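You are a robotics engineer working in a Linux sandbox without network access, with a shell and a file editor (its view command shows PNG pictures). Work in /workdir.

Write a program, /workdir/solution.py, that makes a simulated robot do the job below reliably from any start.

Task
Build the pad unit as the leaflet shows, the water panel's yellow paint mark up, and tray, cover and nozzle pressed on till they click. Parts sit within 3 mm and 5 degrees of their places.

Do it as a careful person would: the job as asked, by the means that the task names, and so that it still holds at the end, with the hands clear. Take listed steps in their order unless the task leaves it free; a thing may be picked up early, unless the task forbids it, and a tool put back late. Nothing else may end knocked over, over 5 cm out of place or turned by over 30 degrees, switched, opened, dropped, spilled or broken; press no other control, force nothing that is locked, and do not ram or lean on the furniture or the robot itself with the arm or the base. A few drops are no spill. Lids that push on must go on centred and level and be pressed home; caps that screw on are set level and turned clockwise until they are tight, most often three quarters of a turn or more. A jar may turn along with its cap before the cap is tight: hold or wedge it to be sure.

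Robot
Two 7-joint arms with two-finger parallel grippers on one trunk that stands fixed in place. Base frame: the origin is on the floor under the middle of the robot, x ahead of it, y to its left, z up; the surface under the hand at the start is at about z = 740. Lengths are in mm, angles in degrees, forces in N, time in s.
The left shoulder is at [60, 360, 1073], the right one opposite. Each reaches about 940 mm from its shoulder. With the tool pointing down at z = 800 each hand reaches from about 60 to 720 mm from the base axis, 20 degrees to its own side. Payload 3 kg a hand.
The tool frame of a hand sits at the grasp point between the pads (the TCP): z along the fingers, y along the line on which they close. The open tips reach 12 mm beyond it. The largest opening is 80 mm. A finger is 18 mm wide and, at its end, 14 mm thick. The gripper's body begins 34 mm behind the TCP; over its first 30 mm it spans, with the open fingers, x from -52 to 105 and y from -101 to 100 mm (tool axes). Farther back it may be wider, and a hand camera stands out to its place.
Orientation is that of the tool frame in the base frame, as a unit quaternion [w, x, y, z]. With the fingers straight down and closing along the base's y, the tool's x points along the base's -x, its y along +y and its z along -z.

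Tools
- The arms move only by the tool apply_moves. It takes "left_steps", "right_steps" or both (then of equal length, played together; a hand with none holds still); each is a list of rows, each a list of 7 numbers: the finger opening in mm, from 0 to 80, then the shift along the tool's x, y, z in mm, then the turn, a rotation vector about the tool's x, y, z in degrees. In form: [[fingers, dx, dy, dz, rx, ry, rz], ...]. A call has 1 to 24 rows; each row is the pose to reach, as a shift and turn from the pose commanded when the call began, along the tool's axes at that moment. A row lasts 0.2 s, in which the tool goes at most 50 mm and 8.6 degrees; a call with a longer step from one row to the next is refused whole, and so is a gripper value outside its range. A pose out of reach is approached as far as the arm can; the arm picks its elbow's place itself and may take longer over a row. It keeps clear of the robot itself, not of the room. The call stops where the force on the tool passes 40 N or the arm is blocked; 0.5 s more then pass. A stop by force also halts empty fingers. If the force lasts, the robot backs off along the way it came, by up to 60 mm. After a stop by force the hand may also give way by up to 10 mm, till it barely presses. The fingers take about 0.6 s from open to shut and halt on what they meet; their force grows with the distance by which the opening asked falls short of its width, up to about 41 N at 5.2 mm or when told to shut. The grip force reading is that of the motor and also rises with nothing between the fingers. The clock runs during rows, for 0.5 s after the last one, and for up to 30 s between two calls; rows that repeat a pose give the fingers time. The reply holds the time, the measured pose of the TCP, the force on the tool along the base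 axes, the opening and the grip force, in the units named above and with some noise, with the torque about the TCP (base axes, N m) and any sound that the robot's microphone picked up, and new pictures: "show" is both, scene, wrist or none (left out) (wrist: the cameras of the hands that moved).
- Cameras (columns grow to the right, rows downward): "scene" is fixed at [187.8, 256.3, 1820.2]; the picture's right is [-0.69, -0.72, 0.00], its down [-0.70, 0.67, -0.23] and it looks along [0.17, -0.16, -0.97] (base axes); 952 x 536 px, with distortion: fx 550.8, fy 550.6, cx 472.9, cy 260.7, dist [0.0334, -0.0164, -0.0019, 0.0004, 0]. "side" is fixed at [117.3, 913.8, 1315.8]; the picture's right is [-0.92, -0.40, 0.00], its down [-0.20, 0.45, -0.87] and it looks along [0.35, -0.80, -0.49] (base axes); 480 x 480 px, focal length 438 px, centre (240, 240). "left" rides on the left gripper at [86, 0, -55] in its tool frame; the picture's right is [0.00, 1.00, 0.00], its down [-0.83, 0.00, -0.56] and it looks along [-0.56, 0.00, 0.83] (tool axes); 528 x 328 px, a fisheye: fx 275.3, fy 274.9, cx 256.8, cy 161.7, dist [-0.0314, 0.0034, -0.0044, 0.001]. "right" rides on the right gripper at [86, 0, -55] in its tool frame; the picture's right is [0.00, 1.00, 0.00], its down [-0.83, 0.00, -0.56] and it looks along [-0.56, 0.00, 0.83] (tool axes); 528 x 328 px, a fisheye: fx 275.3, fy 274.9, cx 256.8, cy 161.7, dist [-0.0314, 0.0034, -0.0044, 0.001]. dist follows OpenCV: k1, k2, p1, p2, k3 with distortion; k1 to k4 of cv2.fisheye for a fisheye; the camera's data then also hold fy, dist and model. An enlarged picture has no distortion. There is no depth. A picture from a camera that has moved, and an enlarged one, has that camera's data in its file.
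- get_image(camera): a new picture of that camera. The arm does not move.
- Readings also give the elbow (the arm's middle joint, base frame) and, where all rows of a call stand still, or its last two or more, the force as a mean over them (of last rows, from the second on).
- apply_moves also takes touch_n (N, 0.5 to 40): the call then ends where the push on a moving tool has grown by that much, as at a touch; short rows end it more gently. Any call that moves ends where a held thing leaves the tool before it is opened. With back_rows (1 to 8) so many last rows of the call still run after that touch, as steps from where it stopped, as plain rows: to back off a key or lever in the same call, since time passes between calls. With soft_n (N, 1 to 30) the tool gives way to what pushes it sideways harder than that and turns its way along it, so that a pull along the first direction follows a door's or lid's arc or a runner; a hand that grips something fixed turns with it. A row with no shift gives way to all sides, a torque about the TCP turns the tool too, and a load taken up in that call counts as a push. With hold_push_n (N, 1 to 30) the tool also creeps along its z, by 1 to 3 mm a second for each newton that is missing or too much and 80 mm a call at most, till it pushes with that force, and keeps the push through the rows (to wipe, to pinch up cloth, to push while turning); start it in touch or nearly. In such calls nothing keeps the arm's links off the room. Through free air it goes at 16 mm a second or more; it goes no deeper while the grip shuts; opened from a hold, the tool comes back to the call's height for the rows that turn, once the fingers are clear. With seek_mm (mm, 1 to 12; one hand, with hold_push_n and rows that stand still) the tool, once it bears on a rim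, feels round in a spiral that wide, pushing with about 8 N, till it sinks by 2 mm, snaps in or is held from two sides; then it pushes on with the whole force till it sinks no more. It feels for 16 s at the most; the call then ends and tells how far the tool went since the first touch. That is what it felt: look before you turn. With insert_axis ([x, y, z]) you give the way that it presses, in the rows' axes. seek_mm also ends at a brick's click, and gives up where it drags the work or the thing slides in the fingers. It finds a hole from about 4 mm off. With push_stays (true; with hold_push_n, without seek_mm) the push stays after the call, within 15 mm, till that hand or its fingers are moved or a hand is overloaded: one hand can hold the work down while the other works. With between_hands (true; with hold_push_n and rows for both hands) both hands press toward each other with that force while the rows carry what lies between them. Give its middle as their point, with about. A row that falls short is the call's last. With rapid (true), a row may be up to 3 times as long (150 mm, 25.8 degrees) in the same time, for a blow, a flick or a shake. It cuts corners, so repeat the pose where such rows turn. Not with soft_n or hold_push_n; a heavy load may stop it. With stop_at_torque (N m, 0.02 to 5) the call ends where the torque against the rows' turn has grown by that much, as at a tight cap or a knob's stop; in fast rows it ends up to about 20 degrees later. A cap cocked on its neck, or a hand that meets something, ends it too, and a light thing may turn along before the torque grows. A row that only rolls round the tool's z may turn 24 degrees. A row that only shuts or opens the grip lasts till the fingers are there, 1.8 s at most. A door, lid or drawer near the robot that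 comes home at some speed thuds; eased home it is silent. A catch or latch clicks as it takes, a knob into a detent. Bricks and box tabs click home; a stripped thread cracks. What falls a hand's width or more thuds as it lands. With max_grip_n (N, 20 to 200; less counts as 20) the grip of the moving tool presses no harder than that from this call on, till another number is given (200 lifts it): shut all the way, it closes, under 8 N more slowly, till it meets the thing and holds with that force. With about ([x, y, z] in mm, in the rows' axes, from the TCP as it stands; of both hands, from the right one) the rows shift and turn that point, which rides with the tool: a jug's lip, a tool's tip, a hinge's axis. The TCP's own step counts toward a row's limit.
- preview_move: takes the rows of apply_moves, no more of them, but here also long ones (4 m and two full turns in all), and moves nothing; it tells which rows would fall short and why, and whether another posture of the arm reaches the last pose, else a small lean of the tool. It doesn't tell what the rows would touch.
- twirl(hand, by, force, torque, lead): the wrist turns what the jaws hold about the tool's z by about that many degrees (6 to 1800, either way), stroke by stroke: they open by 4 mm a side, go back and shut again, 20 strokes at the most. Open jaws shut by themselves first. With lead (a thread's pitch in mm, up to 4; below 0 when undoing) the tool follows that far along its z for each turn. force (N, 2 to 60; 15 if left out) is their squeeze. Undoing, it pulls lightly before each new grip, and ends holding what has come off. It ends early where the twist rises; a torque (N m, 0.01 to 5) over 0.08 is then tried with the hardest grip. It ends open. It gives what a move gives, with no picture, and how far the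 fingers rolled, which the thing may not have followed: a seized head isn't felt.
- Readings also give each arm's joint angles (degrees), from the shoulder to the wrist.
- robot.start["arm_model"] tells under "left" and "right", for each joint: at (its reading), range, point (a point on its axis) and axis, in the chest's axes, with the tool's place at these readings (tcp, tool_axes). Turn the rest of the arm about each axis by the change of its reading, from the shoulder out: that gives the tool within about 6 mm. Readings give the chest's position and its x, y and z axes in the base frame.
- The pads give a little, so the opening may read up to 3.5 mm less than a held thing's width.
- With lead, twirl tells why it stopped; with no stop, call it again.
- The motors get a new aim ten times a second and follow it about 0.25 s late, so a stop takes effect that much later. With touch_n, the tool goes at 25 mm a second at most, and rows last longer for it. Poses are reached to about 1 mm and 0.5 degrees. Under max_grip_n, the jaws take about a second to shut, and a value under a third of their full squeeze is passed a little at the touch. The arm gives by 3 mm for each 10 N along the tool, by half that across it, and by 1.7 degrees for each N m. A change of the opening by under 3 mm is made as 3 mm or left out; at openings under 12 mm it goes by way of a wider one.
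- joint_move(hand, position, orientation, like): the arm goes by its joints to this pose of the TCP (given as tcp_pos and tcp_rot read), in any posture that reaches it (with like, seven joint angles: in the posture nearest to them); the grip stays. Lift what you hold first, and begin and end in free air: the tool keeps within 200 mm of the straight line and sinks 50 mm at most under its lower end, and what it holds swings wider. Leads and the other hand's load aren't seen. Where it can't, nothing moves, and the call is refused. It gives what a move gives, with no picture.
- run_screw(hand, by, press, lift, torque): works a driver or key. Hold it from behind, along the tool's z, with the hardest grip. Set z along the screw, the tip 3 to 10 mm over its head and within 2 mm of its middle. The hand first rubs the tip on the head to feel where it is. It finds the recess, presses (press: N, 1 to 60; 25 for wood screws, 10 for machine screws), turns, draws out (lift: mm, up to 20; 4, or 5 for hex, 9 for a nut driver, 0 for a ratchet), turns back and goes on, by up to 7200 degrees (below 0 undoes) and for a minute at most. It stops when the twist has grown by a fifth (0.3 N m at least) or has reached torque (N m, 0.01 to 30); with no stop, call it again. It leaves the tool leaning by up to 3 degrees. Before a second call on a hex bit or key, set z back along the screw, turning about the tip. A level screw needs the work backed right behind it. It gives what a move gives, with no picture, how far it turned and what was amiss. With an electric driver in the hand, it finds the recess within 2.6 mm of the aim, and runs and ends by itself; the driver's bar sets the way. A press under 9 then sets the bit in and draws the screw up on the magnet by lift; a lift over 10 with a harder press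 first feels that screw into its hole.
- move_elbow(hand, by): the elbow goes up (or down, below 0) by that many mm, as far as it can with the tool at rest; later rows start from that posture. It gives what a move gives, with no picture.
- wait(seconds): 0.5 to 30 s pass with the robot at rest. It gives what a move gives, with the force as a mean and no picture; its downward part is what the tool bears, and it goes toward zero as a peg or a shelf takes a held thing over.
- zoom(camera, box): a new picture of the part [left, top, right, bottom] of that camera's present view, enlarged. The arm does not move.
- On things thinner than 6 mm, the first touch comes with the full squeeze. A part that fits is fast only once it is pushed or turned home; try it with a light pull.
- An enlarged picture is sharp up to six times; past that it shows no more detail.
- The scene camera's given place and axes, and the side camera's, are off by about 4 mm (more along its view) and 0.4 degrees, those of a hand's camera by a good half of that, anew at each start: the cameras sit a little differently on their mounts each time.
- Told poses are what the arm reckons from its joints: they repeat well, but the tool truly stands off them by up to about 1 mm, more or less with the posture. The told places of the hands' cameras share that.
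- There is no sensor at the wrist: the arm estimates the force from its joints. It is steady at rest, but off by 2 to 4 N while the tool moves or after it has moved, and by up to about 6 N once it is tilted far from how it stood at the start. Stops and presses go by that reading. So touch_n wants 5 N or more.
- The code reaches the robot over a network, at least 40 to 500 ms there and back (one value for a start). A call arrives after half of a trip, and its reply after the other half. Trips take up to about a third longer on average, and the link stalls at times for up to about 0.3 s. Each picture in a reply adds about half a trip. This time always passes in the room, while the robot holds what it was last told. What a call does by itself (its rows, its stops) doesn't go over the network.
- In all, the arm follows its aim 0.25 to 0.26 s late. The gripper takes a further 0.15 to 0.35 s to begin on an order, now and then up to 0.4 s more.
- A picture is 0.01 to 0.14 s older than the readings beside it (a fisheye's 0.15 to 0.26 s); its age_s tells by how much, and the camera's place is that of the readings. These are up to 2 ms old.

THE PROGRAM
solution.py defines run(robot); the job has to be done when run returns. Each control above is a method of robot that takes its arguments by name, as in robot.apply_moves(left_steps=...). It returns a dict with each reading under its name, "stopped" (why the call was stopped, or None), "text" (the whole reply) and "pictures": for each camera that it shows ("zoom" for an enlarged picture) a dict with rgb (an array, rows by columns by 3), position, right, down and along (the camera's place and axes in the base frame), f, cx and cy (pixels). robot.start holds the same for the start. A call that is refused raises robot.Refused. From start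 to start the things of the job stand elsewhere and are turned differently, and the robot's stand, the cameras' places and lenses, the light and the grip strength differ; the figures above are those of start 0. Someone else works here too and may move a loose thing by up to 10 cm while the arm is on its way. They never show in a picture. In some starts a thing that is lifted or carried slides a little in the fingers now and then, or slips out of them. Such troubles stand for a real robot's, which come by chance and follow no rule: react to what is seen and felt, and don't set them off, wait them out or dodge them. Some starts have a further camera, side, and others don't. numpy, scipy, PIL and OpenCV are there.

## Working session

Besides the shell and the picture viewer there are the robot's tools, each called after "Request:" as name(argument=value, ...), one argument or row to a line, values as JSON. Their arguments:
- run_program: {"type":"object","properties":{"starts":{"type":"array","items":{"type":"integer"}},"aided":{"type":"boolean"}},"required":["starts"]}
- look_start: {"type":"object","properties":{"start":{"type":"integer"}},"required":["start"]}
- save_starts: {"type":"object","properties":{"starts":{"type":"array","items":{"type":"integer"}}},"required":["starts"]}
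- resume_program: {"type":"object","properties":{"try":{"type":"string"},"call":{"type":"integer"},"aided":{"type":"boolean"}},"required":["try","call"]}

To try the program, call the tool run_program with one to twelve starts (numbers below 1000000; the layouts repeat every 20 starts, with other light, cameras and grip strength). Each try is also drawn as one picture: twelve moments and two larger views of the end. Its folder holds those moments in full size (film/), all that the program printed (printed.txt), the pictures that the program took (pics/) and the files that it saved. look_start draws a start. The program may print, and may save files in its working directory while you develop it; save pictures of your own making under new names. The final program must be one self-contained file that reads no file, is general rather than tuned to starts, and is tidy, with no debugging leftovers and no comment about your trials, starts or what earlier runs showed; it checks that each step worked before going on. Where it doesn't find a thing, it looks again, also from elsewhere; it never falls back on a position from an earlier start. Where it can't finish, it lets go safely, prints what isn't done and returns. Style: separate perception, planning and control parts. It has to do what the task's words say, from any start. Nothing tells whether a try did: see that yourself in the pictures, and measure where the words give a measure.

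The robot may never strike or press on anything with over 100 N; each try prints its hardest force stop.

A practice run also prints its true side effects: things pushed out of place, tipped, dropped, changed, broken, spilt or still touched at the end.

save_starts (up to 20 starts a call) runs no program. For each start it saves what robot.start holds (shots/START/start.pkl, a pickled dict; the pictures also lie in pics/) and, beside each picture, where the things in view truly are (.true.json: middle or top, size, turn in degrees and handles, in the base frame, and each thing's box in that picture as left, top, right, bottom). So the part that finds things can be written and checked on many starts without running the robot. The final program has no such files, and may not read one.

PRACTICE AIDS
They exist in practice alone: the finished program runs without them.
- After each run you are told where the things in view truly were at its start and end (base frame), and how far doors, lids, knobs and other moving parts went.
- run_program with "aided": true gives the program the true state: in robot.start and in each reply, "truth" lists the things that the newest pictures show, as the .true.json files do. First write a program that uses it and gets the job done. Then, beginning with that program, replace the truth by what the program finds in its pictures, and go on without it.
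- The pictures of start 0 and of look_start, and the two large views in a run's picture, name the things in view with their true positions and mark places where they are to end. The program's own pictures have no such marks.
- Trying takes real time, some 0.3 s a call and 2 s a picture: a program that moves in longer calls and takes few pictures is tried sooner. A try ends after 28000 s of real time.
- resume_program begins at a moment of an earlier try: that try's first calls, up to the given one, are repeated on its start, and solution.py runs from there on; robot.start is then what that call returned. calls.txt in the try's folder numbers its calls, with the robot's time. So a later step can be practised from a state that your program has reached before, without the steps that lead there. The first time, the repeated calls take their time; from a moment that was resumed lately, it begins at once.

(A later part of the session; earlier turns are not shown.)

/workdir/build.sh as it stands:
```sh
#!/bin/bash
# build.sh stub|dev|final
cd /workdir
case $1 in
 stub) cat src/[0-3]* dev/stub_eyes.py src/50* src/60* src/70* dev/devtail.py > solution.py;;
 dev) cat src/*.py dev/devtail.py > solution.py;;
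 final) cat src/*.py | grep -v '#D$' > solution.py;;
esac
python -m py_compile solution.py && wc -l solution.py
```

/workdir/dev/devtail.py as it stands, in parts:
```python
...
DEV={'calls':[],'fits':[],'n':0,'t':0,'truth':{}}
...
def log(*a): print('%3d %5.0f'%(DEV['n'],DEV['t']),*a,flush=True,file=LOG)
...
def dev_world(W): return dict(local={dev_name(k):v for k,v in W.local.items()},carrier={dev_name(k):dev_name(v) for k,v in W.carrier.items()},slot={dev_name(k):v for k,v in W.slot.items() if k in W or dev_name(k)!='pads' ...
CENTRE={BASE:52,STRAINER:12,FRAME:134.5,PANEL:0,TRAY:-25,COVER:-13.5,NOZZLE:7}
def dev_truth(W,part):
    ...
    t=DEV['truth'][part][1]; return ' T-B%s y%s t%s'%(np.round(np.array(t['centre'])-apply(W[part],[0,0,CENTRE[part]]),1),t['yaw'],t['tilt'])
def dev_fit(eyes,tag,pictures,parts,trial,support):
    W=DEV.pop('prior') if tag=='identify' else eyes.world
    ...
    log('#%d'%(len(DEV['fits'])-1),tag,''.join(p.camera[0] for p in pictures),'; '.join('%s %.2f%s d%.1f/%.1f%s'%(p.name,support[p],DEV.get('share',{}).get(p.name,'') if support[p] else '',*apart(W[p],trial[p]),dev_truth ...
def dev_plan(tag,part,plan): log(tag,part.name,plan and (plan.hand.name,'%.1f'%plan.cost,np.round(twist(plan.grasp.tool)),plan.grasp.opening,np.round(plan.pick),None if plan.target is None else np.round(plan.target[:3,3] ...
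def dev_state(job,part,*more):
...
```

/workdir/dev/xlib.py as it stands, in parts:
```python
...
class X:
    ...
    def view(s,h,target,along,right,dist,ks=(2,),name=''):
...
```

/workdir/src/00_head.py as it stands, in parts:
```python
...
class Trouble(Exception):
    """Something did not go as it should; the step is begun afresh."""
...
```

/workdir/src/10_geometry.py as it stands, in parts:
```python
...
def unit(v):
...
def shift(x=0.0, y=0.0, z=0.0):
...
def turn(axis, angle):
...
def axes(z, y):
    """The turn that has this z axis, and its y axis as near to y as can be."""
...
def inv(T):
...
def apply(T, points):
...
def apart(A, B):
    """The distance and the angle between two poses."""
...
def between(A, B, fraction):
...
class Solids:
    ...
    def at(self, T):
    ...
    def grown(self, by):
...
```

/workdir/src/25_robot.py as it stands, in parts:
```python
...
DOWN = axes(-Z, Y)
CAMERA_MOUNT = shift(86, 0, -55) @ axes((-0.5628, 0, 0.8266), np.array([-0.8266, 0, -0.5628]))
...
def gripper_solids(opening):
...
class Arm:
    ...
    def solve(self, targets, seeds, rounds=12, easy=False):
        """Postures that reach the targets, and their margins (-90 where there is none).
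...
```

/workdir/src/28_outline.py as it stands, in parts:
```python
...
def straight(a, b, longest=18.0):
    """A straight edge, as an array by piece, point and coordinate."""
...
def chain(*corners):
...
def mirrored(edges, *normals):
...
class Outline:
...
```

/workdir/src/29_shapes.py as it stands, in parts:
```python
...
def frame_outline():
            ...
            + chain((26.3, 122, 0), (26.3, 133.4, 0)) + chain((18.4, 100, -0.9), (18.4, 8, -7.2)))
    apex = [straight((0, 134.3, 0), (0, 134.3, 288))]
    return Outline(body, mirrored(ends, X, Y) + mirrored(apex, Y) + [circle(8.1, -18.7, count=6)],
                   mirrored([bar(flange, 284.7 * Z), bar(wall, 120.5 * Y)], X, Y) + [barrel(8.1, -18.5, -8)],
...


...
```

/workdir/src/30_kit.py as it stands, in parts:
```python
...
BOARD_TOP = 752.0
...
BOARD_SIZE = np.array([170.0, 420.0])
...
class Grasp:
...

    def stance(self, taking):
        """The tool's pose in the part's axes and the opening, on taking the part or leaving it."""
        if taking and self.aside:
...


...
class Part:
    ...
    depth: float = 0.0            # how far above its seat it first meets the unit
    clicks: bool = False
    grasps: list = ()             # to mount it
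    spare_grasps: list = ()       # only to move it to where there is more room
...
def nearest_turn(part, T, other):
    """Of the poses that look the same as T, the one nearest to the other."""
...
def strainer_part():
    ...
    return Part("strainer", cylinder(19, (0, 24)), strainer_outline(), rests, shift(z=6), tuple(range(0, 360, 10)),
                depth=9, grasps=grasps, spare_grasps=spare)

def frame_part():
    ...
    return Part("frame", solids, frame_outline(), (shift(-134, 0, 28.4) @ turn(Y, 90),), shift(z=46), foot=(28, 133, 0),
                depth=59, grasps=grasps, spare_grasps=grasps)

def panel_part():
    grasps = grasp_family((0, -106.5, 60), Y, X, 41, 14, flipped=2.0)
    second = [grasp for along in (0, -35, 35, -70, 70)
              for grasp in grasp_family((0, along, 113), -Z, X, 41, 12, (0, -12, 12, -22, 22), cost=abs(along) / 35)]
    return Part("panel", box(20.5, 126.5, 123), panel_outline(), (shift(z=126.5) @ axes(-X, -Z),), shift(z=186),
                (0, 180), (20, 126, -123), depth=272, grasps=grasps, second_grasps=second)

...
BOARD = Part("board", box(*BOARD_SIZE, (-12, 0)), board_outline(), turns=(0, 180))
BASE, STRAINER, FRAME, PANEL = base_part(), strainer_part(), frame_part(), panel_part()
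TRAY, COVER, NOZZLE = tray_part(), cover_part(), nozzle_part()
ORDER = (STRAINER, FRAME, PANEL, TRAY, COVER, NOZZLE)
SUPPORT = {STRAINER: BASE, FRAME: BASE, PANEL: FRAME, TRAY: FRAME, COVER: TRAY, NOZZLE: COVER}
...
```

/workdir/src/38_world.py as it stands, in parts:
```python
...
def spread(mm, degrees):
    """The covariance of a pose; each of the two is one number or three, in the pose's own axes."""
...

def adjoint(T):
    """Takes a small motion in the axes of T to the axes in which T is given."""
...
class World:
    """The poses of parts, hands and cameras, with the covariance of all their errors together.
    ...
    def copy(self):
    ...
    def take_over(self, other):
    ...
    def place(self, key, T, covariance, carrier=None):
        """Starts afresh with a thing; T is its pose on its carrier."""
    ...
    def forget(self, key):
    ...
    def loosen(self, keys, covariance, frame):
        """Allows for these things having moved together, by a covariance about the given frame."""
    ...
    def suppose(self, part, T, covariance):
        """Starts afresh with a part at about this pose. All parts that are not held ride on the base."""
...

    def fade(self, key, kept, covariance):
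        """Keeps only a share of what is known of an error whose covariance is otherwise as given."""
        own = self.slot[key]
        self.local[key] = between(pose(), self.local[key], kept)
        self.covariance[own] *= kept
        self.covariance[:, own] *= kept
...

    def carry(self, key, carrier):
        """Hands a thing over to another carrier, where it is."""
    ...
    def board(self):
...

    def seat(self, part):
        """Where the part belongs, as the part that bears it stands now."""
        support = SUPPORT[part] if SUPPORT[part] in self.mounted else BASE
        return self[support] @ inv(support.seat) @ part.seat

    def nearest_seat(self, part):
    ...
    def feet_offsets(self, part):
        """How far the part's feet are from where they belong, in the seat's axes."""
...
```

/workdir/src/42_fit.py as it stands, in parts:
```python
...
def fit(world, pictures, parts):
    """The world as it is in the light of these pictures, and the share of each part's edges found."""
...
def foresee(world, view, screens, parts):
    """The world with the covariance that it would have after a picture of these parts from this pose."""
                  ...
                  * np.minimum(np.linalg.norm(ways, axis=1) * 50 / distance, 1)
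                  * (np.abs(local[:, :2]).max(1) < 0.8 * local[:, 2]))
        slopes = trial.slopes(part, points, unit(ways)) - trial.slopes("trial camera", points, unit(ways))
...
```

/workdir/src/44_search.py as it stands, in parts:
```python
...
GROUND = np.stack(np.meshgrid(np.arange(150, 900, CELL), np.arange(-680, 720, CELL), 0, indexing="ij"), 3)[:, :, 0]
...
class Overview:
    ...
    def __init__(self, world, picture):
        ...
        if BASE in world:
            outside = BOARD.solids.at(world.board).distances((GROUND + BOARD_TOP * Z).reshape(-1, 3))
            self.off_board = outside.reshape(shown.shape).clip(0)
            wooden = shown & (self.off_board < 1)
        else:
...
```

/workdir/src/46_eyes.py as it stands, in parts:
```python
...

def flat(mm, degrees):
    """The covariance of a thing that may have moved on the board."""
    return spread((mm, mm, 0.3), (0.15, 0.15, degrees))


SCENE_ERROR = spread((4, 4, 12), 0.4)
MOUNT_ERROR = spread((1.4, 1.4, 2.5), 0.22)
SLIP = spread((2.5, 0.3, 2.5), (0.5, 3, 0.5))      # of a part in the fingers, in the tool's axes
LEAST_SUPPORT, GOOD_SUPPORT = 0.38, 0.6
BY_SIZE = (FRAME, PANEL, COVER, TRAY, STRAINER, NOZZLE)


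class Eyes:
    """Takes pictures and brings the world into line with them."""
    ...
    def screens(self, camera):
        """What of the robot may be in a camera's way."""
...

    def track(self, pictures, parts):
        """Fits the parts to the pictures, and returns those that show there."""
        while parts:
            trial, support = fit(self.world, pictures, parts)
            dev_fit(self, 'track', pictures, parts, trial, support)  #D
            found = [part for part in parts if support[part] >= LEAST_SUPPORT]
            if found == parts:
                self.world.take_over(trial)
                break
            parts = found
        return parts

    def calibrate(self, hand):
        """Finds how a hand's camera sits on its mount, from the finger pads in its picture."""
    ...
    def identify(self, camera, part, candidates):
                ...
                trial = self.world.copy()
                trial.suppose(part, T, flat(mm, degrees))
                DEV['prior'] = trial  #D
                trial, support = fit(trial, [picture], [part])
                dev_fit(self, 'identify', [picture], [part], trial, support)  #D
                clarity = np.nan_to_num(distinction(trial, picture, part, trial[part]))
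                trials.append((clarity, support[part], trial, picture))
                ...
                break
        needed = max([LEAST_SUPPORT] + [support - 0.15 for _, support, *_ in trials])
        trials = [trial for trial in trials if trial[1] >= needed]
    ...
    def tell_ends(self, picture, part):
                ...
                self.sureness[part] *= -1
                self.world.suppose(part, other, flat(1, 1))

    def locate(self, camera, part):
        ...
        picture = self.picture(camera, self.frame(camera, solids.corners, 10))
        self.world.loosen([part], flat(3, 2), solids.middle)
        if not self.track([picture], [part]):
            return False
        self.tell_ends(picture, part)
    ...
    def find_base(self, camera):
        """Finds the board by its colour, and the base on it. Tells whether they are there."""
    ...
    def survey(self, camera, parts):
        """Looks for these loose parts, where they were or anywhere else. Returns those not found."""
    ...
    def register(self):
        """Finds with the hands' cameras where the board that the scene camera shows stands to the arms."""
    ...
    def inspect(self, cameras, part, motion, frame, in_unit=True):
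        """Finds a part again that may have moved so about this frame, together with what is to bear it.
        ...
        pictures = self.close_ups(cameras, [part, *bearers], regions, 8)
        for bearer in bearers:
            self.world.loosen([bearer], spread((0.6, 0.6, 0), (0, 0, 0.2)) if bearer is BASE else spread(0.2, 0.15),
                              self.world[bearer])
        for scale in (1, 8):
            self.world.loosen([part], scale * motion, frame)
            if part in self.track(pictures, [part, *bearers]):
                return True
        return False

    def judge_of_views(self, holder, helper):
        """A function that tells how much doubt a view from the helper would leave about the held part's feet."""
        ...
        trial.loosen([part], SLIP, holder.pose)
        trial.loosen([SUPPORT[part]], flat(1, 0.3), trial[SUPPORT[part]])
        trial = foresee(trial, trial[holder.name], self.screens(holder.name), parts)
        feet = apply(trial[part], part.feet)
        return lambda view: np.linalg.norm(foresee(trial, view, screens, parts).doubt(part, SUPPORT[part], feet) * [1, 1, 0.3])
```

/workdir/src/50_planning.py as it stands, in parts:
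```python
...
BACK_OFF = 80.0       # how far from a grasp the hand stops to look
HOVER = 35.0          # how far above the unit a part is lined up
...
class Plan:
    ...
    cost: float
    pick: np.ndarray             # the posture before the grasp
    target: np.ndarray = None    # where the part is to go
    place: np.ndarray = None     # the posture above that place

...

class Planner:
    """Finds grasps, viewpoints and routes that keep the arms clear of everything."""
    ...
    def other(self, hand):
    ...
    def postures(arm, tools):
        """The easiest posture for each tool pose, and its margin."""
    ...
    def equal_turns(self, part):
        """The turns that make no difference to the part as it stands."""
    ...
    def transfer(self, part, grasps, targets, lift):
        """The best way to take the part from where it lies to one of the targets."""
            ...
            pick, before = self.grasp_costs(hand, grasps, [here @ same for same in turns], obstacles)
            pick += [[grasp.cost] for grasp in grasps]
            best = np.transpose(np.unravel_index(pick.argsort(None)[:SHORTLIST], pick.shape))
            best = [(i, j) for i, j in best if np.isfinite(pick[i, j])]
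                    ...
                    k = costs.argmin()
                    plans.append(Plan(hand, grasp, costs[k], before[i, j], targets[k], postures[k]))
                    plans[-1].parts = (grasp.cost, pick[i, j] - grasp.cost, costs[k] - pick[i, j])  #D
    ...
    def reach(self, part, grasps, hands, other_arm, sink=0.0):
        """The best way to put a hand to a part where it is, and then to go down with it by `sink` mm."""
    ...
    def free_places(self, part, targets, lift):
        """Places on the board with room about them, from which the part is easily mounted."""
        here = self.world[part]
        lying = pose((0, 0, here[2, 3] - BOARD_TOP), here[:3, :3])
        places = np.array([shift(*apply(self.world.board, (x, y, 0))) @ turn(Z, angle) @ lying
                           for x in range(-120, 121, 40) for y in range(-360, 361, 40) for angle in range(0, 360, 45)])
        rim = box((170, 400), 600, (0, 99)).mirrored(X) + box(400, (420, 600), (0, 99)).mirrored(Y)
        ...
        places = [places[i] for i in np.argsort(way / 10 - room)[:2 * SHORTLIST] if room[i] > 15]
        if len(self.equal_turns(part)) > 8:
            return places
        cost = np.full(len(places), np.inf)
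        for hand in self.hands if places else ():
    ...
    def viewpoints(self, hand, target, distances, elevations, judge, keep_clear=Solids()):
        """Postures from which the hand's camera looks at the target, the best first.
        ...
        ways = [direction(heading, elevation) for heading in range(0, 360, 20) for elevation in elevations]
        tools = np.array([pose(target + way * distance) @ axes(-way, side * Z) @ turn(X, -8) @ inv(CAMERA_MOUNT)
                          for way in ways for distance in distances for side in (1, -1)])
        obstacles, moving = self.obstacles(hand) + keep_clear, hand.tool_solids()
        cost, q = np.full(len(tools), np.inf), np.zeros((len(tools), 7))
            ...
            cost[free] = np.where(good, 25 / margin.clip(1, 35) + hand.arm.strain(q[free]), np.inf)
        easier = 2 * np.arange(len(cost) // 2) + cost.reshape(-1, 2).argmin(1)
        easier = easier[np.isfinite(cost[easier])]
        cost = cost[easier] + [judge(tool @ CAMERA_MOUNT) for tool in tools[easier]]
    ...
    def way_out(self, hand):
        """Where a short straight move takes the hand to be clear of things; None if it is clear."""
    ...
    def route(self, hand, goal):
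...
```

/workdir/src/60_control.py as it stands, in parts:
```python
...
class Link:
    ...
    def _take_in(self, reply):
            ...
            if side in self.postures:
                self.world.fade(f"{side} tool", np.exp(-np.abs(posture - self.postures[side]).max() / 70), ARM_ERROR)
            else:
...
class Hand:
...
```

```bash
cd /workdir && python - <<'EOF'
def edit(p,*pairs):
    s=open(p).read()
    for a,b in pairs:
        assert s.count(a)==1,(p,a,s.count(a))
        s=s.replace(a,b)
    open(p,'w').write(s)
edit('src/29_shapes.py',
('''    apex = [straight((0, 134.3, 0), (0, 134.3, 288))]
    return Outline(body, mirrored(ends, X, Y) + mirrored(apex, Y)''','''    ends += chain((23.9, 0, 22.7), (23.9, 120, 22.7))
    apex = [straight((0, 134.3, 0), (0, 134.3, 288))]
    return Outline(body, mirrored(ends, X, Y) + mirrored(apex, Y)'''))
edit('src/30_kit.py',
('''    clicks: bool = False
''','''    play: tuple = (0.2, 0.2)      # how loosely it sits there, along x and y
    clicks: bool = False
'''),
('''                depth=9, grasps''','''                depth=9, play=(1, 1), grasps'''),
('''                depth=59, grasps=grasps''','''                depth=59, play=(1.3, 2.5), grasps=grasps'''),
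('''depth=272, grasps''','''depth=272, play=(3, 1.5), grasps'''),
)
edit('src/38_world.py',
('''def adjoint(T):''','''def flat(mm, degrees):
    """The covariance of a thing that may have slid on what it stands on."""
    return spread(np.r_[np.broadcast_to(mm, 2), 0], (0, 0, degrees))


def looseness(part):
    """The covariance of a part about its seat."""
    return flat(0.6 * np.array(part.play), 0.2 * part.play[0]) + spread(0.15, 0.06)


def adjoint(T):'''),
('''    def fade(self, key, kept, covariance):
        """Keeps only a share of what is known of an error whose covariance is otherwise as given."""
        own = self.slot[key]
        self.local[key] = between(pose(), self.local[key], kept)
''','''    def fade(self, key, kept, usual, covariance):
        """Keeps only a share of what is known of a pose that otherwise scatters so about a usual one."""
        own = self.slot[key]
        self.local[key] = between(usual, self.local[key], kept)
'''),
('''    def carry(self, key, carrier):''','''    def note_mounted(self, part):
        """From now on the part rides on what bears it."""
        self.place(part, inv(self[SUPPORT[part]]) @ self.nearest_seat(part), looseness(part), SUPPORT[part])
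        self.mounted.append(part)

    def unsettle(self, part):
        """Allows for the base or a mounted part having shifted within its play."""
        if part is BASE:
            self.loosen([BASE], flat(0.6, 0.2), self[BASE])
        else:
            self.fade(part, 0.8, inv(self[SUPPORT[part]]) @ self.nearest_seat(part), looseness(part))

    def carry(self, key, carrier):'''),
('''        support = SUPPORT[part] if SUPPORT[part] in self.mounted else BASE
        return self[support] @ inv(support.seat) @ part.seat
''','''        return self[SUPPORT[part]] @ inv(SUPPORT[part].seat) @ part.seat
'''),
)
edit('src/60_control.py',
('''np.exp(-np.abs(posture - self.postures[side]).max() / 70), ARM_ERROR)''','''np.exp(-np.abs(posture - self.postures[side]).max() / 70), pose(), ARM_ERROR)'''))
edit('src/46_eyes.py',
('''def flat(mm, degrees):
    """The covariance of a thing that may have moved on the board."""
    return spread((mm, mm, 0.3), (0.15, 0.15, degrees))


''',''),
('''SLIP = spread((2.5, 0.3, 2.5), (0.5, 3, 0.5))      # of a part in the fingers, in the tool's axes
LEAST_SUPPORT, GOOD_SUPPORT = 0.38, 0.6
''','''REST_ERROR = spread(0.3, 0.15)
SLIP = spread((2.5, 0.3, 2.5), (0.6, 3, 0.9))      # of a part in the fingers, in the tool's axes
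LEAST_SUPPORT, GOOD_SUPPORT = 0.42, 0.62           # to follow a part, and to know it anew
'''),
('''    def track(self, pictures, parts):
        """Fits the parts to the pictures, and returns those that show there."""
        while parts:
            trial, support = fit(self.world, pictures, parts)
            dev_fit(self, 'track', pictures, parts, trial, support)  #D
            found = [part for part in parts if support[part] >= LEAST_SUPPORT]
            if found == parts:
                self.world.take_over(trial)
                break
            parts = found
        return parts
''','''    def explain(self, world, pictures, parts):
        """The world with those of the parts fitted that show in the pictures, and their support."""
        while parts:
            trial, support = fit(world, pictures, parts)
            DEV['last'] = (world, pictures, parts, trial, support, dict(DEV.get('share', {})))  #D
            found = [part for part in parts if support[part] >= LEAST_SUPPORT]
            if not any(0 < support[part] < LEAST_SUPPORT for part in parts):
                return trial, support
            parts = found
        return world, {}

    def track(self, pictures, parts):
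        self.world.take_over(self.explain(self.world, pictures, parts)[0])
        dev_fit(self, 'track', *DEV['last'])  #D

    def follow(self, pictures, part, others, motion, frame):
        """Fits a part that may have moved by a covariance about a frame, taking it to have moved no more
        than the pictures call for. Tells whether it shows in them."""
        best, bar, notes = None, LEAST_SUPPORT, []
        for scale in (0.02, 1, 8):
            trial = self.world.copy()
            trial.loosen([part], scale * motion, frame)
            trial, support = self.explain(trial, pictures, [part, *others])
            notes.append(round(float(support.get(part, 0)), 2))  #D
            if support.get(part, 0) >= bar:
                best, bar = trial, support[part] + 0.04
                kept = DEV['last']  #D
        dev_fit(self, f'follow{notes}', *(kept if best else DEV['last']))  #D
        if best:
            self.world.take_over(best)
        return bool(best)
'''),
('''                trial.suppose(part, T, flat(mm, degrees))
                DEV['prior'] = trial  #D
                trial, support = fit(trial, [picture], [part])
                dev_fit(self, 'identify', [picture], [part], trial, support)  #D
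''','''                trial.suppose(part, T, flat(mm, degrees) + REST_ERROR)
                prior = trial  #D
                trial, support = fit(trial, [picture], [part])
                dev_fit(self, 'identify', prior, [picture], [part], trial, support, DEV.get('share', {}))  #D
                support[part] -= min(BOARD.solids.at(trial.board).distances(trial[part][None, :3, 3])[0, 0] / 300, 0.15) * (part is not PANEL)
'''),
('''        needed = max([LEAST_SUPPORT] + [''','''        needed = max([GOOD_SUPPORT - 0.07] + ['''),
('''                self.world.suppose(part, other, flat(1, 1))''','''                self.world.suppose(part, other, flat(1, 1) + REST_ERROR)'''),
('''        self.world.loosen([part], flat(3, 2), solids.middle)
        if not self.track([picture], [part]):
''','''        if not self.follow([picture], part, [], flat(3, 2), solids.middle):
'''),
('''        for bearer in bearers:
            self.world.loosen([bearer], spread((0.6, 0.6, 0), (0, 0, 0.2)) if bearer is BASE else spread(0.2, 0.15),
                              self.world[bearer])
        for scale in (1, 8):
            self.world.loosen([part], scale * motion, frame)
            if part in self.track(pictures, [part, *bearers]):
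                return True
        return False
''','''        for bearer in bearers:
            self.world.unsettle(bearer)
        if "scene" in cameras:
            self.world.loosen(["scene"], SCENE_DRIFT, self.world["scene"])
        return self.follow(pictures, part, bearers, motion, frame)
'''),
('''MOUNT_ERROR =''','''SCENE_DRIFT = spread((1.5, 1.5, 4), 0.08)          # stands for its lens's errors, from one region to the next
MOUNT_ERROR ='''),
('''        trial.loosen([SUPPORT[part]], flat(1, 0.3), trial[SUPPORT[part]])
        trial = foresee(trial, trial[holder.name], self.screens(holder.name), parts)
''','''        trial.loosen([SUPPORT[part]], flat(1, 0.3), trial[SUPPORT[part]])
        trial = foresee(trial, trial[holder.name], self.screens(holder.name), parts)
        fingers = gripper_solids(helper.width).grown(2).at(inv(CAMERA_MOUNT))
'''),
('''        return lambda view: np.linalg.norm(foresee(trial, view, screens, parts).doubt(part, SUPPORT[part], feet) * [1, 1, 0.3])
''','''
        def judge(view):
            doubt = foresee(trial, view, screens + fingers.at(view), parts).doubt(part, SUPPORT[part], feet)
            return np.linalg.norm(doubt * [1, 1, 0.3])
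        return judge
'''),
)
edit('src/42_fit.py',
('''(np.abs(local[:, :2]).max(1) < 0.8 * local[:, 2]))''','''(np.abs(local[:, :2]) < [1.1, 0.6] * local[:, 2:]).all(1))'''))
edit('src/50_planning.py',
('''        tools = np.array([pose(target + way * distance) @ axes(-way, side * Z) @ turn(X, -8) @ inv(CAMERA_MOUNT)
                          for way in ways for distance in distances for side in (1, -1)])
''','''        mounts = [turn(Z, roll) @ turn(X, -8) @ inv(CAMERA_MOUNT) for roll in (0, 90, 180, 270)]
        tools = np.array([pose(target + way * distance) @ axes(-way, Z) @ mount
                          for way in ways for distance in distances for mount in mounts])
'''),
('''        easier = 2 * np.arange(len(cost) // 2) + cost.reshape(-1, 2).argmin(1)
''','''        easier = 4 * np.arange(len(cost) // 4) + cost.reshape(-1, 4).argmin(1)
'''),
('''            pick += [[grasp.cost] for grasp in grasps]
''','''            pick += [[grasp.cost + max(0, -hand.side * grasp.tool[1, 3]) / 80] for grasp in grasps]
'''),
('''    pick: np.ndarray             # the posture before the grasp
''','''    pick: np.ndarray             # the posture before the grasp
    source: np.ndarray = None    # where the part lay
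'''),
('''Plan(hand, grasp, costs[k], before[i, j], targets[k], postures[k])''','''Plan(hand, grasp, costs[k], before[i, j], here, targets[k], postures[k])'''),
('''        lying = pose((0, 0, here[2, 3] - BOARD_TOP), here[:3, :3])
        places = np.array([shift(*apply(self.world.board, (x, y, 0))) @ turn(Z, angle) @ lying
''','''        heading = np.degrees(np.arctan2(-here[0, 1], here[1, 1]))
        places = np.array([shift(*apply(self.world.board, (x, y, 0))) @ turn(Z, heading + angle) @ part.rests[0]
'''),
('''        if len(self.equal_turns(part)) > 8:
            return places
''','''        if len(self.equal_turns(part)) > 8:
            return places
'''),
)
p='dev/devtail.py'; s=open(p).read()
a=s.index('def dev_fit'); b=s.index('def dev_plan')
s=s[:a]+'''def dev_fit(eyes,tag,W,pictures,parts,trial,support,share):
    DEV['fits'].append(dict(tag=tag,pics=[(p.n,p.camera,p.screens.poses.astype(np.float32),p.screens.half) for p in pictures],parts=[p.name for p in parts],prior=dev_world(W),post=dev_world(trial),support={p.name:v for p,v in support.items()},widths={h.name:h.width for h in eyes.hands}))
    log('#%d'%(len(DEV['fits'])-1),tag,''.join(p.camera[0] for p in pictures),'; '.join('%s %.2f/%s d%.1f/%.1f%s'%(p.name,support[p],share.get(p.name,[0]*3)[2] if support[p] else '',*apart(W[p],trial[p]),dev_truth(trial,p)) for p in parts))
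'''+s[b:]
s=s.replace("CENTRE={BASE:52,STRAINER:12,FRAME:134.5,PANEL:0,TRAY:-25,COVER:-13.5,NOZZLE:7}","CENTRE={BASE:52,STRAINER:12,FRAME:135.5,PANEL:0,TRAY:-25.5,COVER:-14.5,NOZZLE:7}")
open(p,'w').write(s)
EOF
cat > src/70_job.py <<'EOF'
# ==================================================================================================
# The job
# ==================================================================================================

ATTEMPTS = 8          # at each part
HAND_OVER = 112.0     # how far above its seat the panel changes hands
AWKWARD = 11.0        # the cost of a plan from which on the part is first moved to a better place
TOUCH, PRESS = 8.0, 30.0
CAMERAS = (*SIDES, "scene")


class Job:
    def __init__(self, robot):
        self.world = World()
        self.link = Link(robot, self.world)
        self.hands = [Hand(self.link, self.world, name) for name in SIDES]
        self.planner = Planner(self.world, self.hands)
        self.eyes = Eyes(self.link, self.world, self.hands)
        self.plan = None         # by which the part in hand was picked up
        self.failures = 0        # at putting it in

    @property
    def holder(self):
        return next((hand for hand in self.hands if hand.load), None)

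    # ---- Moving about ----

    def travel(self, hand, tool, near=None):
        """Takes the hand through free air to a tool pose, in a posture near the given one."""
        q, margin = self.planner.postures(hand.arm, tool[None]) if near is None else hand.arm.solve(tool[None], near)
        if margin[0] < 0:
            raise Trouble(f"the {hand.name} hand cannot reach there")
        if apart(hand.pose, tool)[0] > 4 or np.abs(hand.joints - q[0]).max() > 30:
            hand.follow(self.planner.route(hand, q[0]))

    def travel_to_any(self, hand, postures):
        """Takes the hand to the first of these postures that it can get to. Tells whether it did."""
        for q in postures[:4]:
            try:
                hand.follow(self.planner.route(hand, q))
                return True
            except Refusal as refusal:
                log('refusal', refusal)  #D
                continue
        return False

    def withdraw(self, hand):
        target = self.planner.way_out(hand)
        if target is not None:
            hand.line(target)

    def park(self, hand):
        self.travel(hand, shift(400, 540 * hand.side, 1200) @ DOWN)
        hand.set_fingers(80)

    def park_both(self):
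        """Parks the hands, the one that is farther over on its own side first."""
        for hand in sorted(self.hands, key=lambda hand: -hand.side * hand.pose[1, 3]):
            self.park(hand)

    # ---- Finding the parts ----

    def get_ready(self):
        for hand in self.hands:
            hand.line(shift(z=max(0, 1150 - hand.aim[2, 3])) @ hand.aim, 0.5)
        self.park_both()
        for hand in self.hands:
            self.eyes.calibrate(hand)
        if not self.eyes.find_base("scene"):
            raise Trouble("the base was not found")
        self.eyes.survey("scene", ORDER)
        self.eyes.register()

    def search(self, wanted):
        """Looks for all loose parts with the scene camera, and for those not known with the hands' cameras."""
        self.park_both()
        loose = [part for part in ORDER if part not in self.world.mounted]
        self.eyes.survey("scene", loose)
        for x, y in ((-60, -200), (-60, 200), (60, -300), (60, 300), (-100, 0), (120, 0)):
            missing = [part for part in loose if part not in self.world]
            if not missing:
                return
            spot = apply(self.world.board, (x, y, 0))
            hand = self.hands[int(spot[1] < 0)]
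            self.park(self.planner.other(hand))
            views = self.planner.viewpoints(hand, spot, (330, 400, 480), (65, 85), lambda view: view[2, 2] * 20)
            if self.travel_to_any(hand, views):
                self.eyes.survey(hand.name, missing)
        if wanted not in self.world:
            raise Trouble(f"the {wanted.name} was not found")

    # ---- Picking up and putting down ----

    def stays_put(self, hand, part, tolerance):
        """Looks at a part that the hand is about to grasp. Tells whether it is where it was."""
        before = self.world[part]
        if self.eyes.survey(hand.name, [part]):
            self.world.forget(part)
            raise Trouble(f"the {part.name} is no longer where it was")
        if len(self.planner.equal_turns(part)) > 8:
            self.world.local[part] = inv(self.world[BASE]) @ pose(self.world[part][:3, 3], before[:3, :3])
        corners = part.solids.corners
        moved = np.linalg.norm(apply(self.world[part], corners) - apply(before, corners), axis=1).max()
        log('moved by %.1f' % moved)  #D
        return moved < tolerance

    def approach(self, hand, tool, opening):
        hand.set_fingers(opening)
        hand.line(tool @ shift(z=-45))
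        if hand.feel([tool], TOUCH):
            raise Trouble("the fingers met something on the way to a part")

    def pick(self, part, plan):
        """Picks a part up from the board. Gives up, and tells so, if it has been moved meanwhile."""
        hand, grasp = plan.hand, plan.grasp
        stance, opening = grasp.stance(True)
        self.park(self.planner.other(hand))
        hand.set_fingers(80)
        self.travel(hand, self.world[part] @ stance @ shift(z=-BACK_OFF), plan.pick)
        if not self.stays_put(hand, part, 8):
            return False
        self.approach(hand, self.world[part] @ stance, opening)
        if not self.stays_put(hand, part, 4):
            self.withdraw(hand)
            return False
        hand.line(self.world[part] @ stance)
        self.plan, self.failures = replace(plan, source=self.world[part]), 0
        hand.grip(part, grasp)
        self.world.place(part, inv(grasp.tool), spread(0, 0), hand.tool)
        self.world.loosen([part], spread((1, 0.5, 1), (0.7, 1, 0.7)), hand.pose)
        hand.line(shift(z=10) @ hand.aim)
        hand.line(hand.aim @ shift(z=10 - BACK_OFF))
        self.eyes.inspect([hand.name], part, SLIP, hand.pose, in_unit=False)
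        return True

    def let_go(self, hand):
        hand.release()
        hand.line(hand.aim @ shift(z=-BACK_OFF))

    def put_down(self, hand, place, near=None):
        part = hand.load
        self.travel(hand, shift(z=60) @ place @ inv(hand.held), near)
        self.eyes.inspect([hand.name], part, SLIP, hand.pose, in_unit=False)
        hand.line(shift(z=12) @ place @ inv(hand.held))
        hand.feel([shift(z=-20) @ hand.aim], 6, 2)
        self.let_go(hand)
        self.world.suppose(part, place, flat(2, 2) + REST_ERROR)

    def take(self, part):
        """Picks a part up in a grasp that serves to mount it, after moving it to a better place if need be."""
        moves = 0
        for _ in range(6):
            stop = HAND_OVER if part.second_grasps else 0
            seats = [shift(z=stop) @ self.world.seat(part) @ turn(Z, angle) for angle in part.turns]
            lift = part.depth - stop + HOVER
            plan, aside = self.planner.transfer(part, part.grasps, seats, lift), None
            dev_plan('plan', part, plan)  #D
            if part.spare_grasps and (not plan or (plan.cost > AWKWARD and not moves)):
                places = self.planner.free_places(part, seats, lift)
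                aside = places and self.planner.transfer(part, part.spare_grasps, places, 60)
                dev_plan('aside', part, aside)  #D
            if aside and (not plan or aside.cost < plan.cost - 1):
                if self.pick(part, aside):
                    self.put_down(aside.hand, aside.target, aside.place)
                    self.stays_put(aside.hand, part, 0)
                    moves += 1
            elif not plan:
                raise Trouble(f"there is no room to grasp the {part.name}")
            elif self.pick(part, plan):
                return
        raise Trouble(f"the {part.name} could not be picked up")

    # ---- Mounting ----

    def holding(self, hand, height, deviation=pose()):
        """The tool's pose that holds the load at this height over its seat."""
        seat = nearest_turn(hand.load, self.world.seat(hand.load), self.plan.target)
        return shift(z=height) @ seat @ deviation @ inv(hand.held)

    def post_watch(self, hand):
        """Takes the other hand to where its camera best shows how the load stands to the unit."""
        part, helper = hand.load, self.planner.other(hand)
        down = shift(z=-min(self.world.feet_offsets(part)[:, 2].mean(), 200))
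        swept = hand.solids().at(down) + hand.solids().at(shift(*-BACK_OFF * hand.pose[:3, 2]) @ down)
        mouth = apply(self.world.seat(part), (0, 0, part.depth + part.foot[2]))
        doubt = self.eyes.judge_of_views(hand, helper)
        helper.set_fingers(80)
        views = self.planner.viewpoints(helper, mouth, np.array([150, 210, 290]) + 0.7 * part.foot[1], (8, 28, 48, 65),
                                        lambda view: 12 * doubt(view), swept)
        self.travel_to_any(helper, views)

    def watch(self, hand):
        """Looks at how the load stands to the unit."""
        if not self.eyes.inspect(CAMERAS, hand.load, SLIP, hand.pose):
            raise Trouble(f"the {hand.load.name} cannot be seen in the {hand.name} hand")
        dev_state(self, hand.load)  #D

    def line_up(self, hand, height):
        """Lowers the load to this height over its seat, and sees to it that it is in line there."""
        for _ in range(3):
            now = max(self.world.feet_offsets(hand.load)[:, 2].mean(), height)
            if hand.feel([self.holding(hand, now), self.holding(hand, height)], TOUCH):
                raise Trouble(f"the {hand.load.name} met something on its way down")
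            self.watch(hand)
            if np.less(apart(hand.aim, self.holding(hand, height)), (2, 1)).all():
                return
        raise Trouble(f"the {hand.load.name} could not be lined up")

    def thread(self, hand):
        """Enters a load that is held by one end, and sees to it that both ends have gone in."""
        part = hand.load
        path = [self.holding(hand, part.depth, step) for step in threading(part, hand.grasp)]
        if hand.feel(path, TOUCH):
            raise Trouble(f"the {part.name} met something as it went in")
        self.watch(hand)
        if self.world.feet_offsets(part)[:, 2].max() > part.depth - 7:
            raise Trouble(f"an end of the {part.name} has not gone in")

    def hand_over(self, hand):
        """Lets the other hand take the load, which stands in the unit, by its upper edge."""
        part, helper = hand.load, self.planner.other(hand)
        self.line_up(hand, HAND_OVER)
        plan = self.planner.reach(part, part.second_grasps, [helper], True, HAND_OVER)
        dev_plan('second', part, plan)  #D
        if not plan:
            raise Trouble(f"the {part.name} cannot be handed over")
        self.travel(helper, self.world[part] @ plan.grasp.tool @ shift(z=-BACK_OFF), plan.pick)
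        self.watch(hand)
        self.approach(helper, self.world[part] @ plan.grasp.tool, plan.grasp.opening)
        helper.grip(part, plan.grasp)
        self.let_go(hand)
        self.world.loosen([part], spread(1, 0.5), helper.pose)

    def lower(self, hand):
        """Lowers the load onto its seat, and presses it home if it is to click."""
        part = hand.load
        hand.clicked = False
        now = self.world.feet_offsets(part)[:, 2].mean()
        touched = hand.feel([self.holding(hand, now)] * 2 + [self.holding(hand, -7)], TOUCH, 2)
        height = self.world.feet_offsets(part)[:, 2].mean()
        log('down', touched, np.round(self.world.feet_offsets(part).mean(0), 1), hand.clicked, hand._reading('wrist_force'))  #D
        if not hand.clicked and height > min(7, part.depth - 3):
            raise Trouble(f"the {part.name} stuck {height:.0f} mm above its seat")
        if part.clicks and not hand.clicked:
            hand.feel([shift(z=-25) @ hand.aim], PRESS, 1.1)
            log('press', np.round(self.world.feet_offsets(part).mean(0), 1), hand.clicked, hand._reading('wrist_force'))  #D
        if not hand.clicked:
            self.watch(hand)
            if self.world.feet_offsets(part)[:, 2].max() > min(7, part.depth - 3):
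                raise Trouble(f"the {part.name} has not gone down to its seat")

    def insert(self):
        """Takes the part in hand into the unit and lets go of it there."""
        hand = self.holder
        part = hand.load
        if not hand.grasp.second:
            self.travel(hand, self.holding(hand, part.depth + HOVER), self.plan.place)
            self.eyes.inspect([hand.name], part, SLIP, hand.pose)
            self.post_watch(hand)
            self.watch(hand)
            self.line_up(hand, part.depth + 5)
            if abs(hand.grasp.tool[1, 3]) > 100:
                self.thread(hand)
            elif part.depth > 30:
                self.line_up(hand, part.depth - 15)
            if part.second_grasps:
                self.hand_over(hand)
                hand = self.holder
        if hand.grasp.second:
            self.post_watch(hand)
            self.watch(hand)
            self.line_up(hand, 15)
        self.lower(hand)
        self.let_go(hand)
        return hand.clicked

    def mount(self, part):
        if not self.holder:
            self.search(part)
            self.take(part)
        clicked = self.insert()
        seen = self.eyes.inspect(CAMERAS, part, spread(2, 1), self.world[part])
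        dev_state(self, part, 'FINAL', seen, clicked)  #D
        if part.clicks and not clicked:
            raise Trouble(f"the {part.name} did not click")
        self.world.note_mounted(part)

    # ---- Getting over trouble ----

    def recover(self, trouble):
        """Gets the hands clear."""
        for hand in self.hands:
            part = hand.load
            offsets = self.world.feet_offsets(part) if part else None
            if part and np.abs(offsets[:, :2]).max() < 60:
                height = 25 if hand.grasp.second else part.depth + HOVER
                hand.line(shift(z=max(0, height - offsets[:, 2].min())) @ hand.aim, 0.15)
            else:
                if not part and hand.opening == 0:
                    hand.set_fingers(hand.grasp.opening)
                self.withdraw(hand)
        if isinstance(trouble, Slip):
            self.park_both()
            self.world.forget(trouble.part)

    def persist(self, step, *arguments):
        """Does a step, and after any trouble gets the hands clear and does it again."""
        trouble = None
        for _ in range(ATTEMPTS):
            try:
                if trouble:
                    self.recover(trouble)
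                return step(*arguments)
            except Trouble as new_trouble:
                trouble = new_trouble
                print(f"Trouble: {trouble}.")
                log('TROUBLE', trouble)  #D
        raise trouble

    def run(self):
        self.persist(self.get_ready)
        for part in ORDER:
            self.persist(self.mount, part)
        self.park_both()


def run(robot):
    Job(robot).run()
EOF
python - <<'EOF'
def edit(p,*pairs):
    s=open(p).read()
    for a,b in pairs:
        assert s.count(a)==1,(p,a,s.count(a))
        s=s.replace(a,b)
    open(p,'w').write(s)
edit('/workdir/src/30_kit.py',
('''
    def stance(''','''    second: bool = False  # it is for a part that already stands in the unit

    def stance('''),
('''    second = [grasp for along in (0, -35, 35, -70, 70)''','''    second = [replace(grasp, second=True) for along in (0, -35, 35, -70, 70)'''))
edit('/workdir/src/50_planning.py',
('''class Planner:''','''def threading(part, grasp):
    """Poses about the unit's mouth by which a part that is held at one end goes in: first the free end,
    drawn back from its wall, then, with that end against its wall, the held one. Each sways as it does."""
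    end = np.sign(grasp.tool[1, 3])
    foot = shift(0, end * part.foot[1], part.foot[2])
    stations = np.array([(5, 5, 0), (3, 5, -4), (-10, 5, -4), (-11, 3, part.play[1]), (-14, -10, part.play[1]),
                         (-15, -15, 0)])     # the heights of the free and the held end, and how far out the free one is
    steps = []
    for first, last, count, sway in zip(stations, stations[1:], (4, 24, 5, 24, 4), (0, 3, 0, 1.8, 0)):
        for n in range(1, count + 1):
            free, held, outward = first + (last - first) * n / count
            tilt = turn(X, end * np.degrees((held - free) / (2 * part.foot[1])))
            steps.append(shift(sway * np.sin(np.pi * n / 4), -end * outward, held) @ foot @ tilt @ inv(foot))
    return steps


class Planner:'''))
EOF
./build.sh dev; cat dev/fake.py | head -50
```

```text
2131 solution.py
# kinematic stand-in for the robot: checks the planner offline
import sys,pickle,json,glob,os
os.chdir('/workdir'); G={'__name__':'sol'}; exec(compile(open('solution.py').read(),'solution.py','exec'),G); globals().update({k:v for k,v in G.items() if k!='__name__'})
class Fake:
    class Refused(Exception): pass
    def __init__(s,n):
        s.start=pickle.load(open(f'/workdir/shots/{n}/start.pkl','rb')); T={}
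        for f in glob.glob(f'/workdir/shots/{n}/pics/*.true.json'):
            for t in json.load(open(f))['things']: T[t['name']]=t
        if 'drain base' not in T:
            f=T['splash cover']['centre']; T['drain base']=dict(name='drain base',centre=[f[0]+35,f[1]-322,804],yaw=-90,foot_top_z=[752,857])
        b=T['drain base']['centre']
        T.setdefault('short pad frame',dict(name='short pad frame',centre=[b[0]-61,b[1]+322,780],yaw=-90,foot_top_z=[752,857]))
        T.setdefault('splash cover',dict(name='splash cover',centre=[b[0]-35,b[1]+322,780],yaw=0,foot_top_z=[752,857]))
        T.setdefault('small water panel',dict(name='small water panel',centre=[b[0]-60,b[1]-315,780],yaw=0,foot_top_z=[752,857]))
        s.start['truth']=list(T.values()); s.r={k:v for k,v in s.start.items() if k not in('truth','pictures')}
        s.arm={h:Arm(s.start,h) for h in('left','right')}
    def zoom(s,**k): return dict(pictures={'zoom':None})
    def get_image(s,**k): return {}
    def joint_move(s,hand,position,orientation,like):
        s.r[hand+'_joint angles']=np.array(like); s.r[hand+'_tcp_pos']=position; s.r[hand+'_tcp_rot']=orientation; s.r['text']='time'; s.r['stopped']=None; s.r['time']+=2
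        return dict(s.r)
    def apply_moves(s,**k):
        for h in s.arm:
            if h+'_steps' in k:
                q=np.array(s.r[h+'_joint angles'])[None]; T0=s.arm[h].forward(q)[0][0]; prev=np.zeros(6)
                assert len(k[h+'_steps'])<=24
                for row in k[h+'_steps']:
                    d,a=apart(from_twist(prev),from_twist(np.array(row[1:]))); assert d<=50 and a<=8.6,(d,a); prev=np.array(row[1:])
                    q,m=s.arm[h].solve((T0@from_twist(prev))[None],q,rounds=8); s.r['time']+=.2
                T=s.arm[h].forward(q)[0][0]; s.r[h+'_joint angles']=q[0]; s.r[h+'_tcp_pos']=T[:3,3]; s.r[h+'_tcp_rot']=Rotation.from_matrix(T[:3,:3]).as_quat(scalar_first=True)
                s.r[h+'_width']=row[0] if row[0] else (s.r[h+'_width'] if s.r[h+'_grasp_force'] else s.want); s.r[h+'_grasp_force']=0 if row[0] else 30
        s.r['text']='time'; s.r['stopped']=None; s.r['time']+=.5
        return dict(s.r)
og=Hand.grip
def grip(self,part,width,*a): self.link.robot.want=width; og(self,part,width,*a)
Hand.grip=grip
of=Hand.feel
def feel(self,target,force,step=4.):
    if force>20: return True
    return of(self,target,force,step)
Hand.feel=feel
os.chdir('/tmp'); G['LOG']=sys.stdout
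for n in map(int,sys.argv[1:] if __name__=='__main__' else []):
    print('=====',n); DEV['n']=0; G['run'](Fake(n))
```

```bash
cd /workdir && cat > /tmp/ed.py <<'EOF'
def edit(p,*pairs):
    p='/workdir/'+p; s=open(p).read()
    for a,b in pairs:
        assert s.count(a)==1,(p,a,s.count(a))
        s=s.replace(a,b)
    open(p,'w').write(s)
EOF
cp /tmp/ed.py dev/ed.py; python - <<'EOF'
exec(open('/workdir/dev/ed.py').read())
edit('src/38_world.py',
('''    def seat(self, part):''','''    def off_board(self, points):
        """How far points lie beyond the board's edges, seen from above."""
        return np.linalg.norm((np.abs(apply(inv(self.board), points)[..., :2]) - BOARD_SIZE).clip(0), axis=-1)

    def seat(self, part):'''))
edit('src/44_search.py',
('''            outside = BOARD.solids.at(world.board).distances((GROUND + BOARD_TOP * Z).reshape(-1, 3))
            self.off_board = outside.reshape(shown.shape).clip(0)
''','''            self.off_board = world.off_board(GROUND)
'''))
edit('src/46_eyes.py',
('''min(BOARD.solids.at(trial.board).distances(trial[part][None, :3, 3])[0, 0] / 300, 0.15) * (part is not PANEL)''','''min(trial.off_board(trial[part][:3, 3]) / 200, 0.15)'''))
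EOF
./build.sh dev
```

```text
2134 solution.py
```

Request:
run_program(
  starts=[20,23,26],
  aided=true,
)

```text
start 20: the program ran to its end; ended at 575 s after 460 calls; force stops 0; side effects: none; picture: runs/022_start20/film.png
truly, at the start (base frame, mm): drain strainer middle [353.0, -117.0, 764.0], turned -45.0 degrees; short pad frame middle [429.0, 407.0, 780.0], turned -90.0 degrees; small water panel middle [430.0, -230.0, 878.0], turned -30.0 degrees; black water tray middle [323.0, 119.0, 777.0], turned 72.0 degrees; splash cover middle [455.0, 407.0, 765.0], turned 0.0 degrees; feed nozzle middle [475.0, -163.0, 762.0], turned -156.0 degrees; pad leaflet middle [794.0, 247.0, 873.0], turned -97.0 degrees; drain base middle [490.0, 85.0, 804.0], turned -90.0 degrees; blue work t-shirt middle [658.0, -408.0, 788.0], its own corners (two of the hem, then the upper outer ends) [[649.0, -315.0, 749.0], [677.0, -418.0, 746.0], [528.0, -327.0, 756.0], [717.0, -339.0, 745.0]], the middle of its top edge [626.0, -517.0, 749.0], 12% lying open; pad kit board middle [430.0, 130.0, 761.0], turned -90.0 degrees; white laundry tote middle [635.0, -416.0, 777.0], turned -180.0 degrees
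truly, at the end (base frame, mm): drain strainer middle [490.0, 85.0, 770.0], turned -20.0 degrees; short pad frame middle [490.0, 84.0, 933.0], turned -90.0 degrees; small water panel middle [489.0, 80.0, 938.0], turned 90.0 degrees; black water tray middle [490.0, 84.0, 1065.0], turned -90.0 degrees; splash cover middle [490.0, 84.0, 1096.0], turned -90.0 degrees; feed nozzle middle [490.0, 83.0, 1117.0], turned 90.0 degrees

start 23: the program ran to its end; ended at 586 s after 471 calls; force stops 0; side effects: none; picture: runs/022_start23/film.png
truly, at the start (base frame, mm): drain strainer middle [491.0, -212.0, 764.0], turned -103.0 degrees; short pad frame middle [529.0, 357.0, 780.0], turned -90.0 degrees; small water panel middle [530.0, -280.0, 878.0], turned -32.0 degrees; black water tray middle [430.0, 35.0, 777.0], turned -90.0 degrees; splash cover middle [555.0, 357.0, 765.0], turned 0.0 degrees; feed nozzle middle [513.0, -92.0, 762.0], turned -69.0 degrees; drain base middle [590.0, 35.0, 804.0], turned -90.0 degrees; pad kit board middle [530.0, 80.0, 761.0], turned -90.0 degrees; blue work t-shirt middle [758.0, -458.0, 788.0], its own corners (two of the hem, then the upper outer ends) [[749.0, -365.0, 749.0], [777.0, -469.0, 746.0], [628.0, -378.0, 756.0], [817.0, -389.0, 745.0]], the middle of its top edge [725.0, -567.0, 749.0], 12% lying open; pad leaflet middle [861.0, 260.0, 873.0], turned -80.0 degrees; white laundry tote middle [735.0, -466.0, 777.0], turned -180.0 degrees
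truly, at the end (base frame, mm): drain strainer middle [589.0, 36.0, 770.0], turned -159.0 degrees; short pad frame middle [591.0, 35.0, 933.0], turned -90.0 degrees; small water panel middle [591.0, 35.0, 938.0], turned -90.0 degrees; black water tray middle [591.0, 35.0, 1065.0], turned -90.0 degrees; splash cover middle [591.0, 35.0, 1096.0], turned -90.0 degrees; feed nozzle middle [591.0, 35.0, 1117.0], turned 91.0 degrees
Trouble: the tray slipped out of the fingers.

start 26: the program ran to its end; ended at 641 s after 533 calls; force stops 0; side effects: none; picture: runs/022_start26/film.png
truly, at the start (base frame, mm): drain strainer middle [298.0, -209.0, 764.0], turned -23.0 degrees; short pad frame middle [429.0, 357.0, 780.0], turned -90.0 degrees; small water panel middle [430.0, -280.0, 878.0], turned -40.0 degrees; black water tray middle [330.0, 35.0, 777.0], turned -90.0 degrees; splash cover middle [455.0, 357.0, 765.0], turned 0.0 degrees; feed nozzle middle [393.0, -139.0, 762.0], turned 38.0 degrees; pad leaflet middle [725.0, 214.0, 873.0], turned -93.0 degrees; drain base middle [490.0, 35.0, 804.0], turned -90.0 degrees; blue work t-shirt middle [658.0, -458.0, 788.0], its own corners (two of the hem, then the upper outer ends) [[649.0, -365.0, 749.0], [677.0, -469.0, 746.0], [528.0, -378.0, 756.0], [717.0, -389.0, 745.0]], the middle of its top edge [625.0, -567.0, 749.0], 12% lying open; pad kit board middle [430.0, 80.0, 761.0], turned -90.0 degrees; white laundry tote middle [635.0, -466.0, 777.0], turned -180.0 degrees
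truly, at the end (base frame, mm): drain strainer middle [491.0, 34.0, 770.0], turned -16.0 degrees; short pad frame middle [492.0, 34.0, 933.0], turned -90.0 degrees; small water panel middle [493.0, 36.0, 938.0], turned 90.0 degrees; black water tray middle [492.0, 34.0, 1065.0], turned -90.0 degrees; splash cover middle [492.0, 34.0, 1096.0], turned -90.0 degrees; feed nozzle middle [492.0, 34.0, 1117.0], turned 90.0 degrees
Trouble: the frame could not be lined up.
Trouble: the panel cannot be seen in the right hand.
Trouble: joint_move was refused: it found no way there; nothing moved.
```

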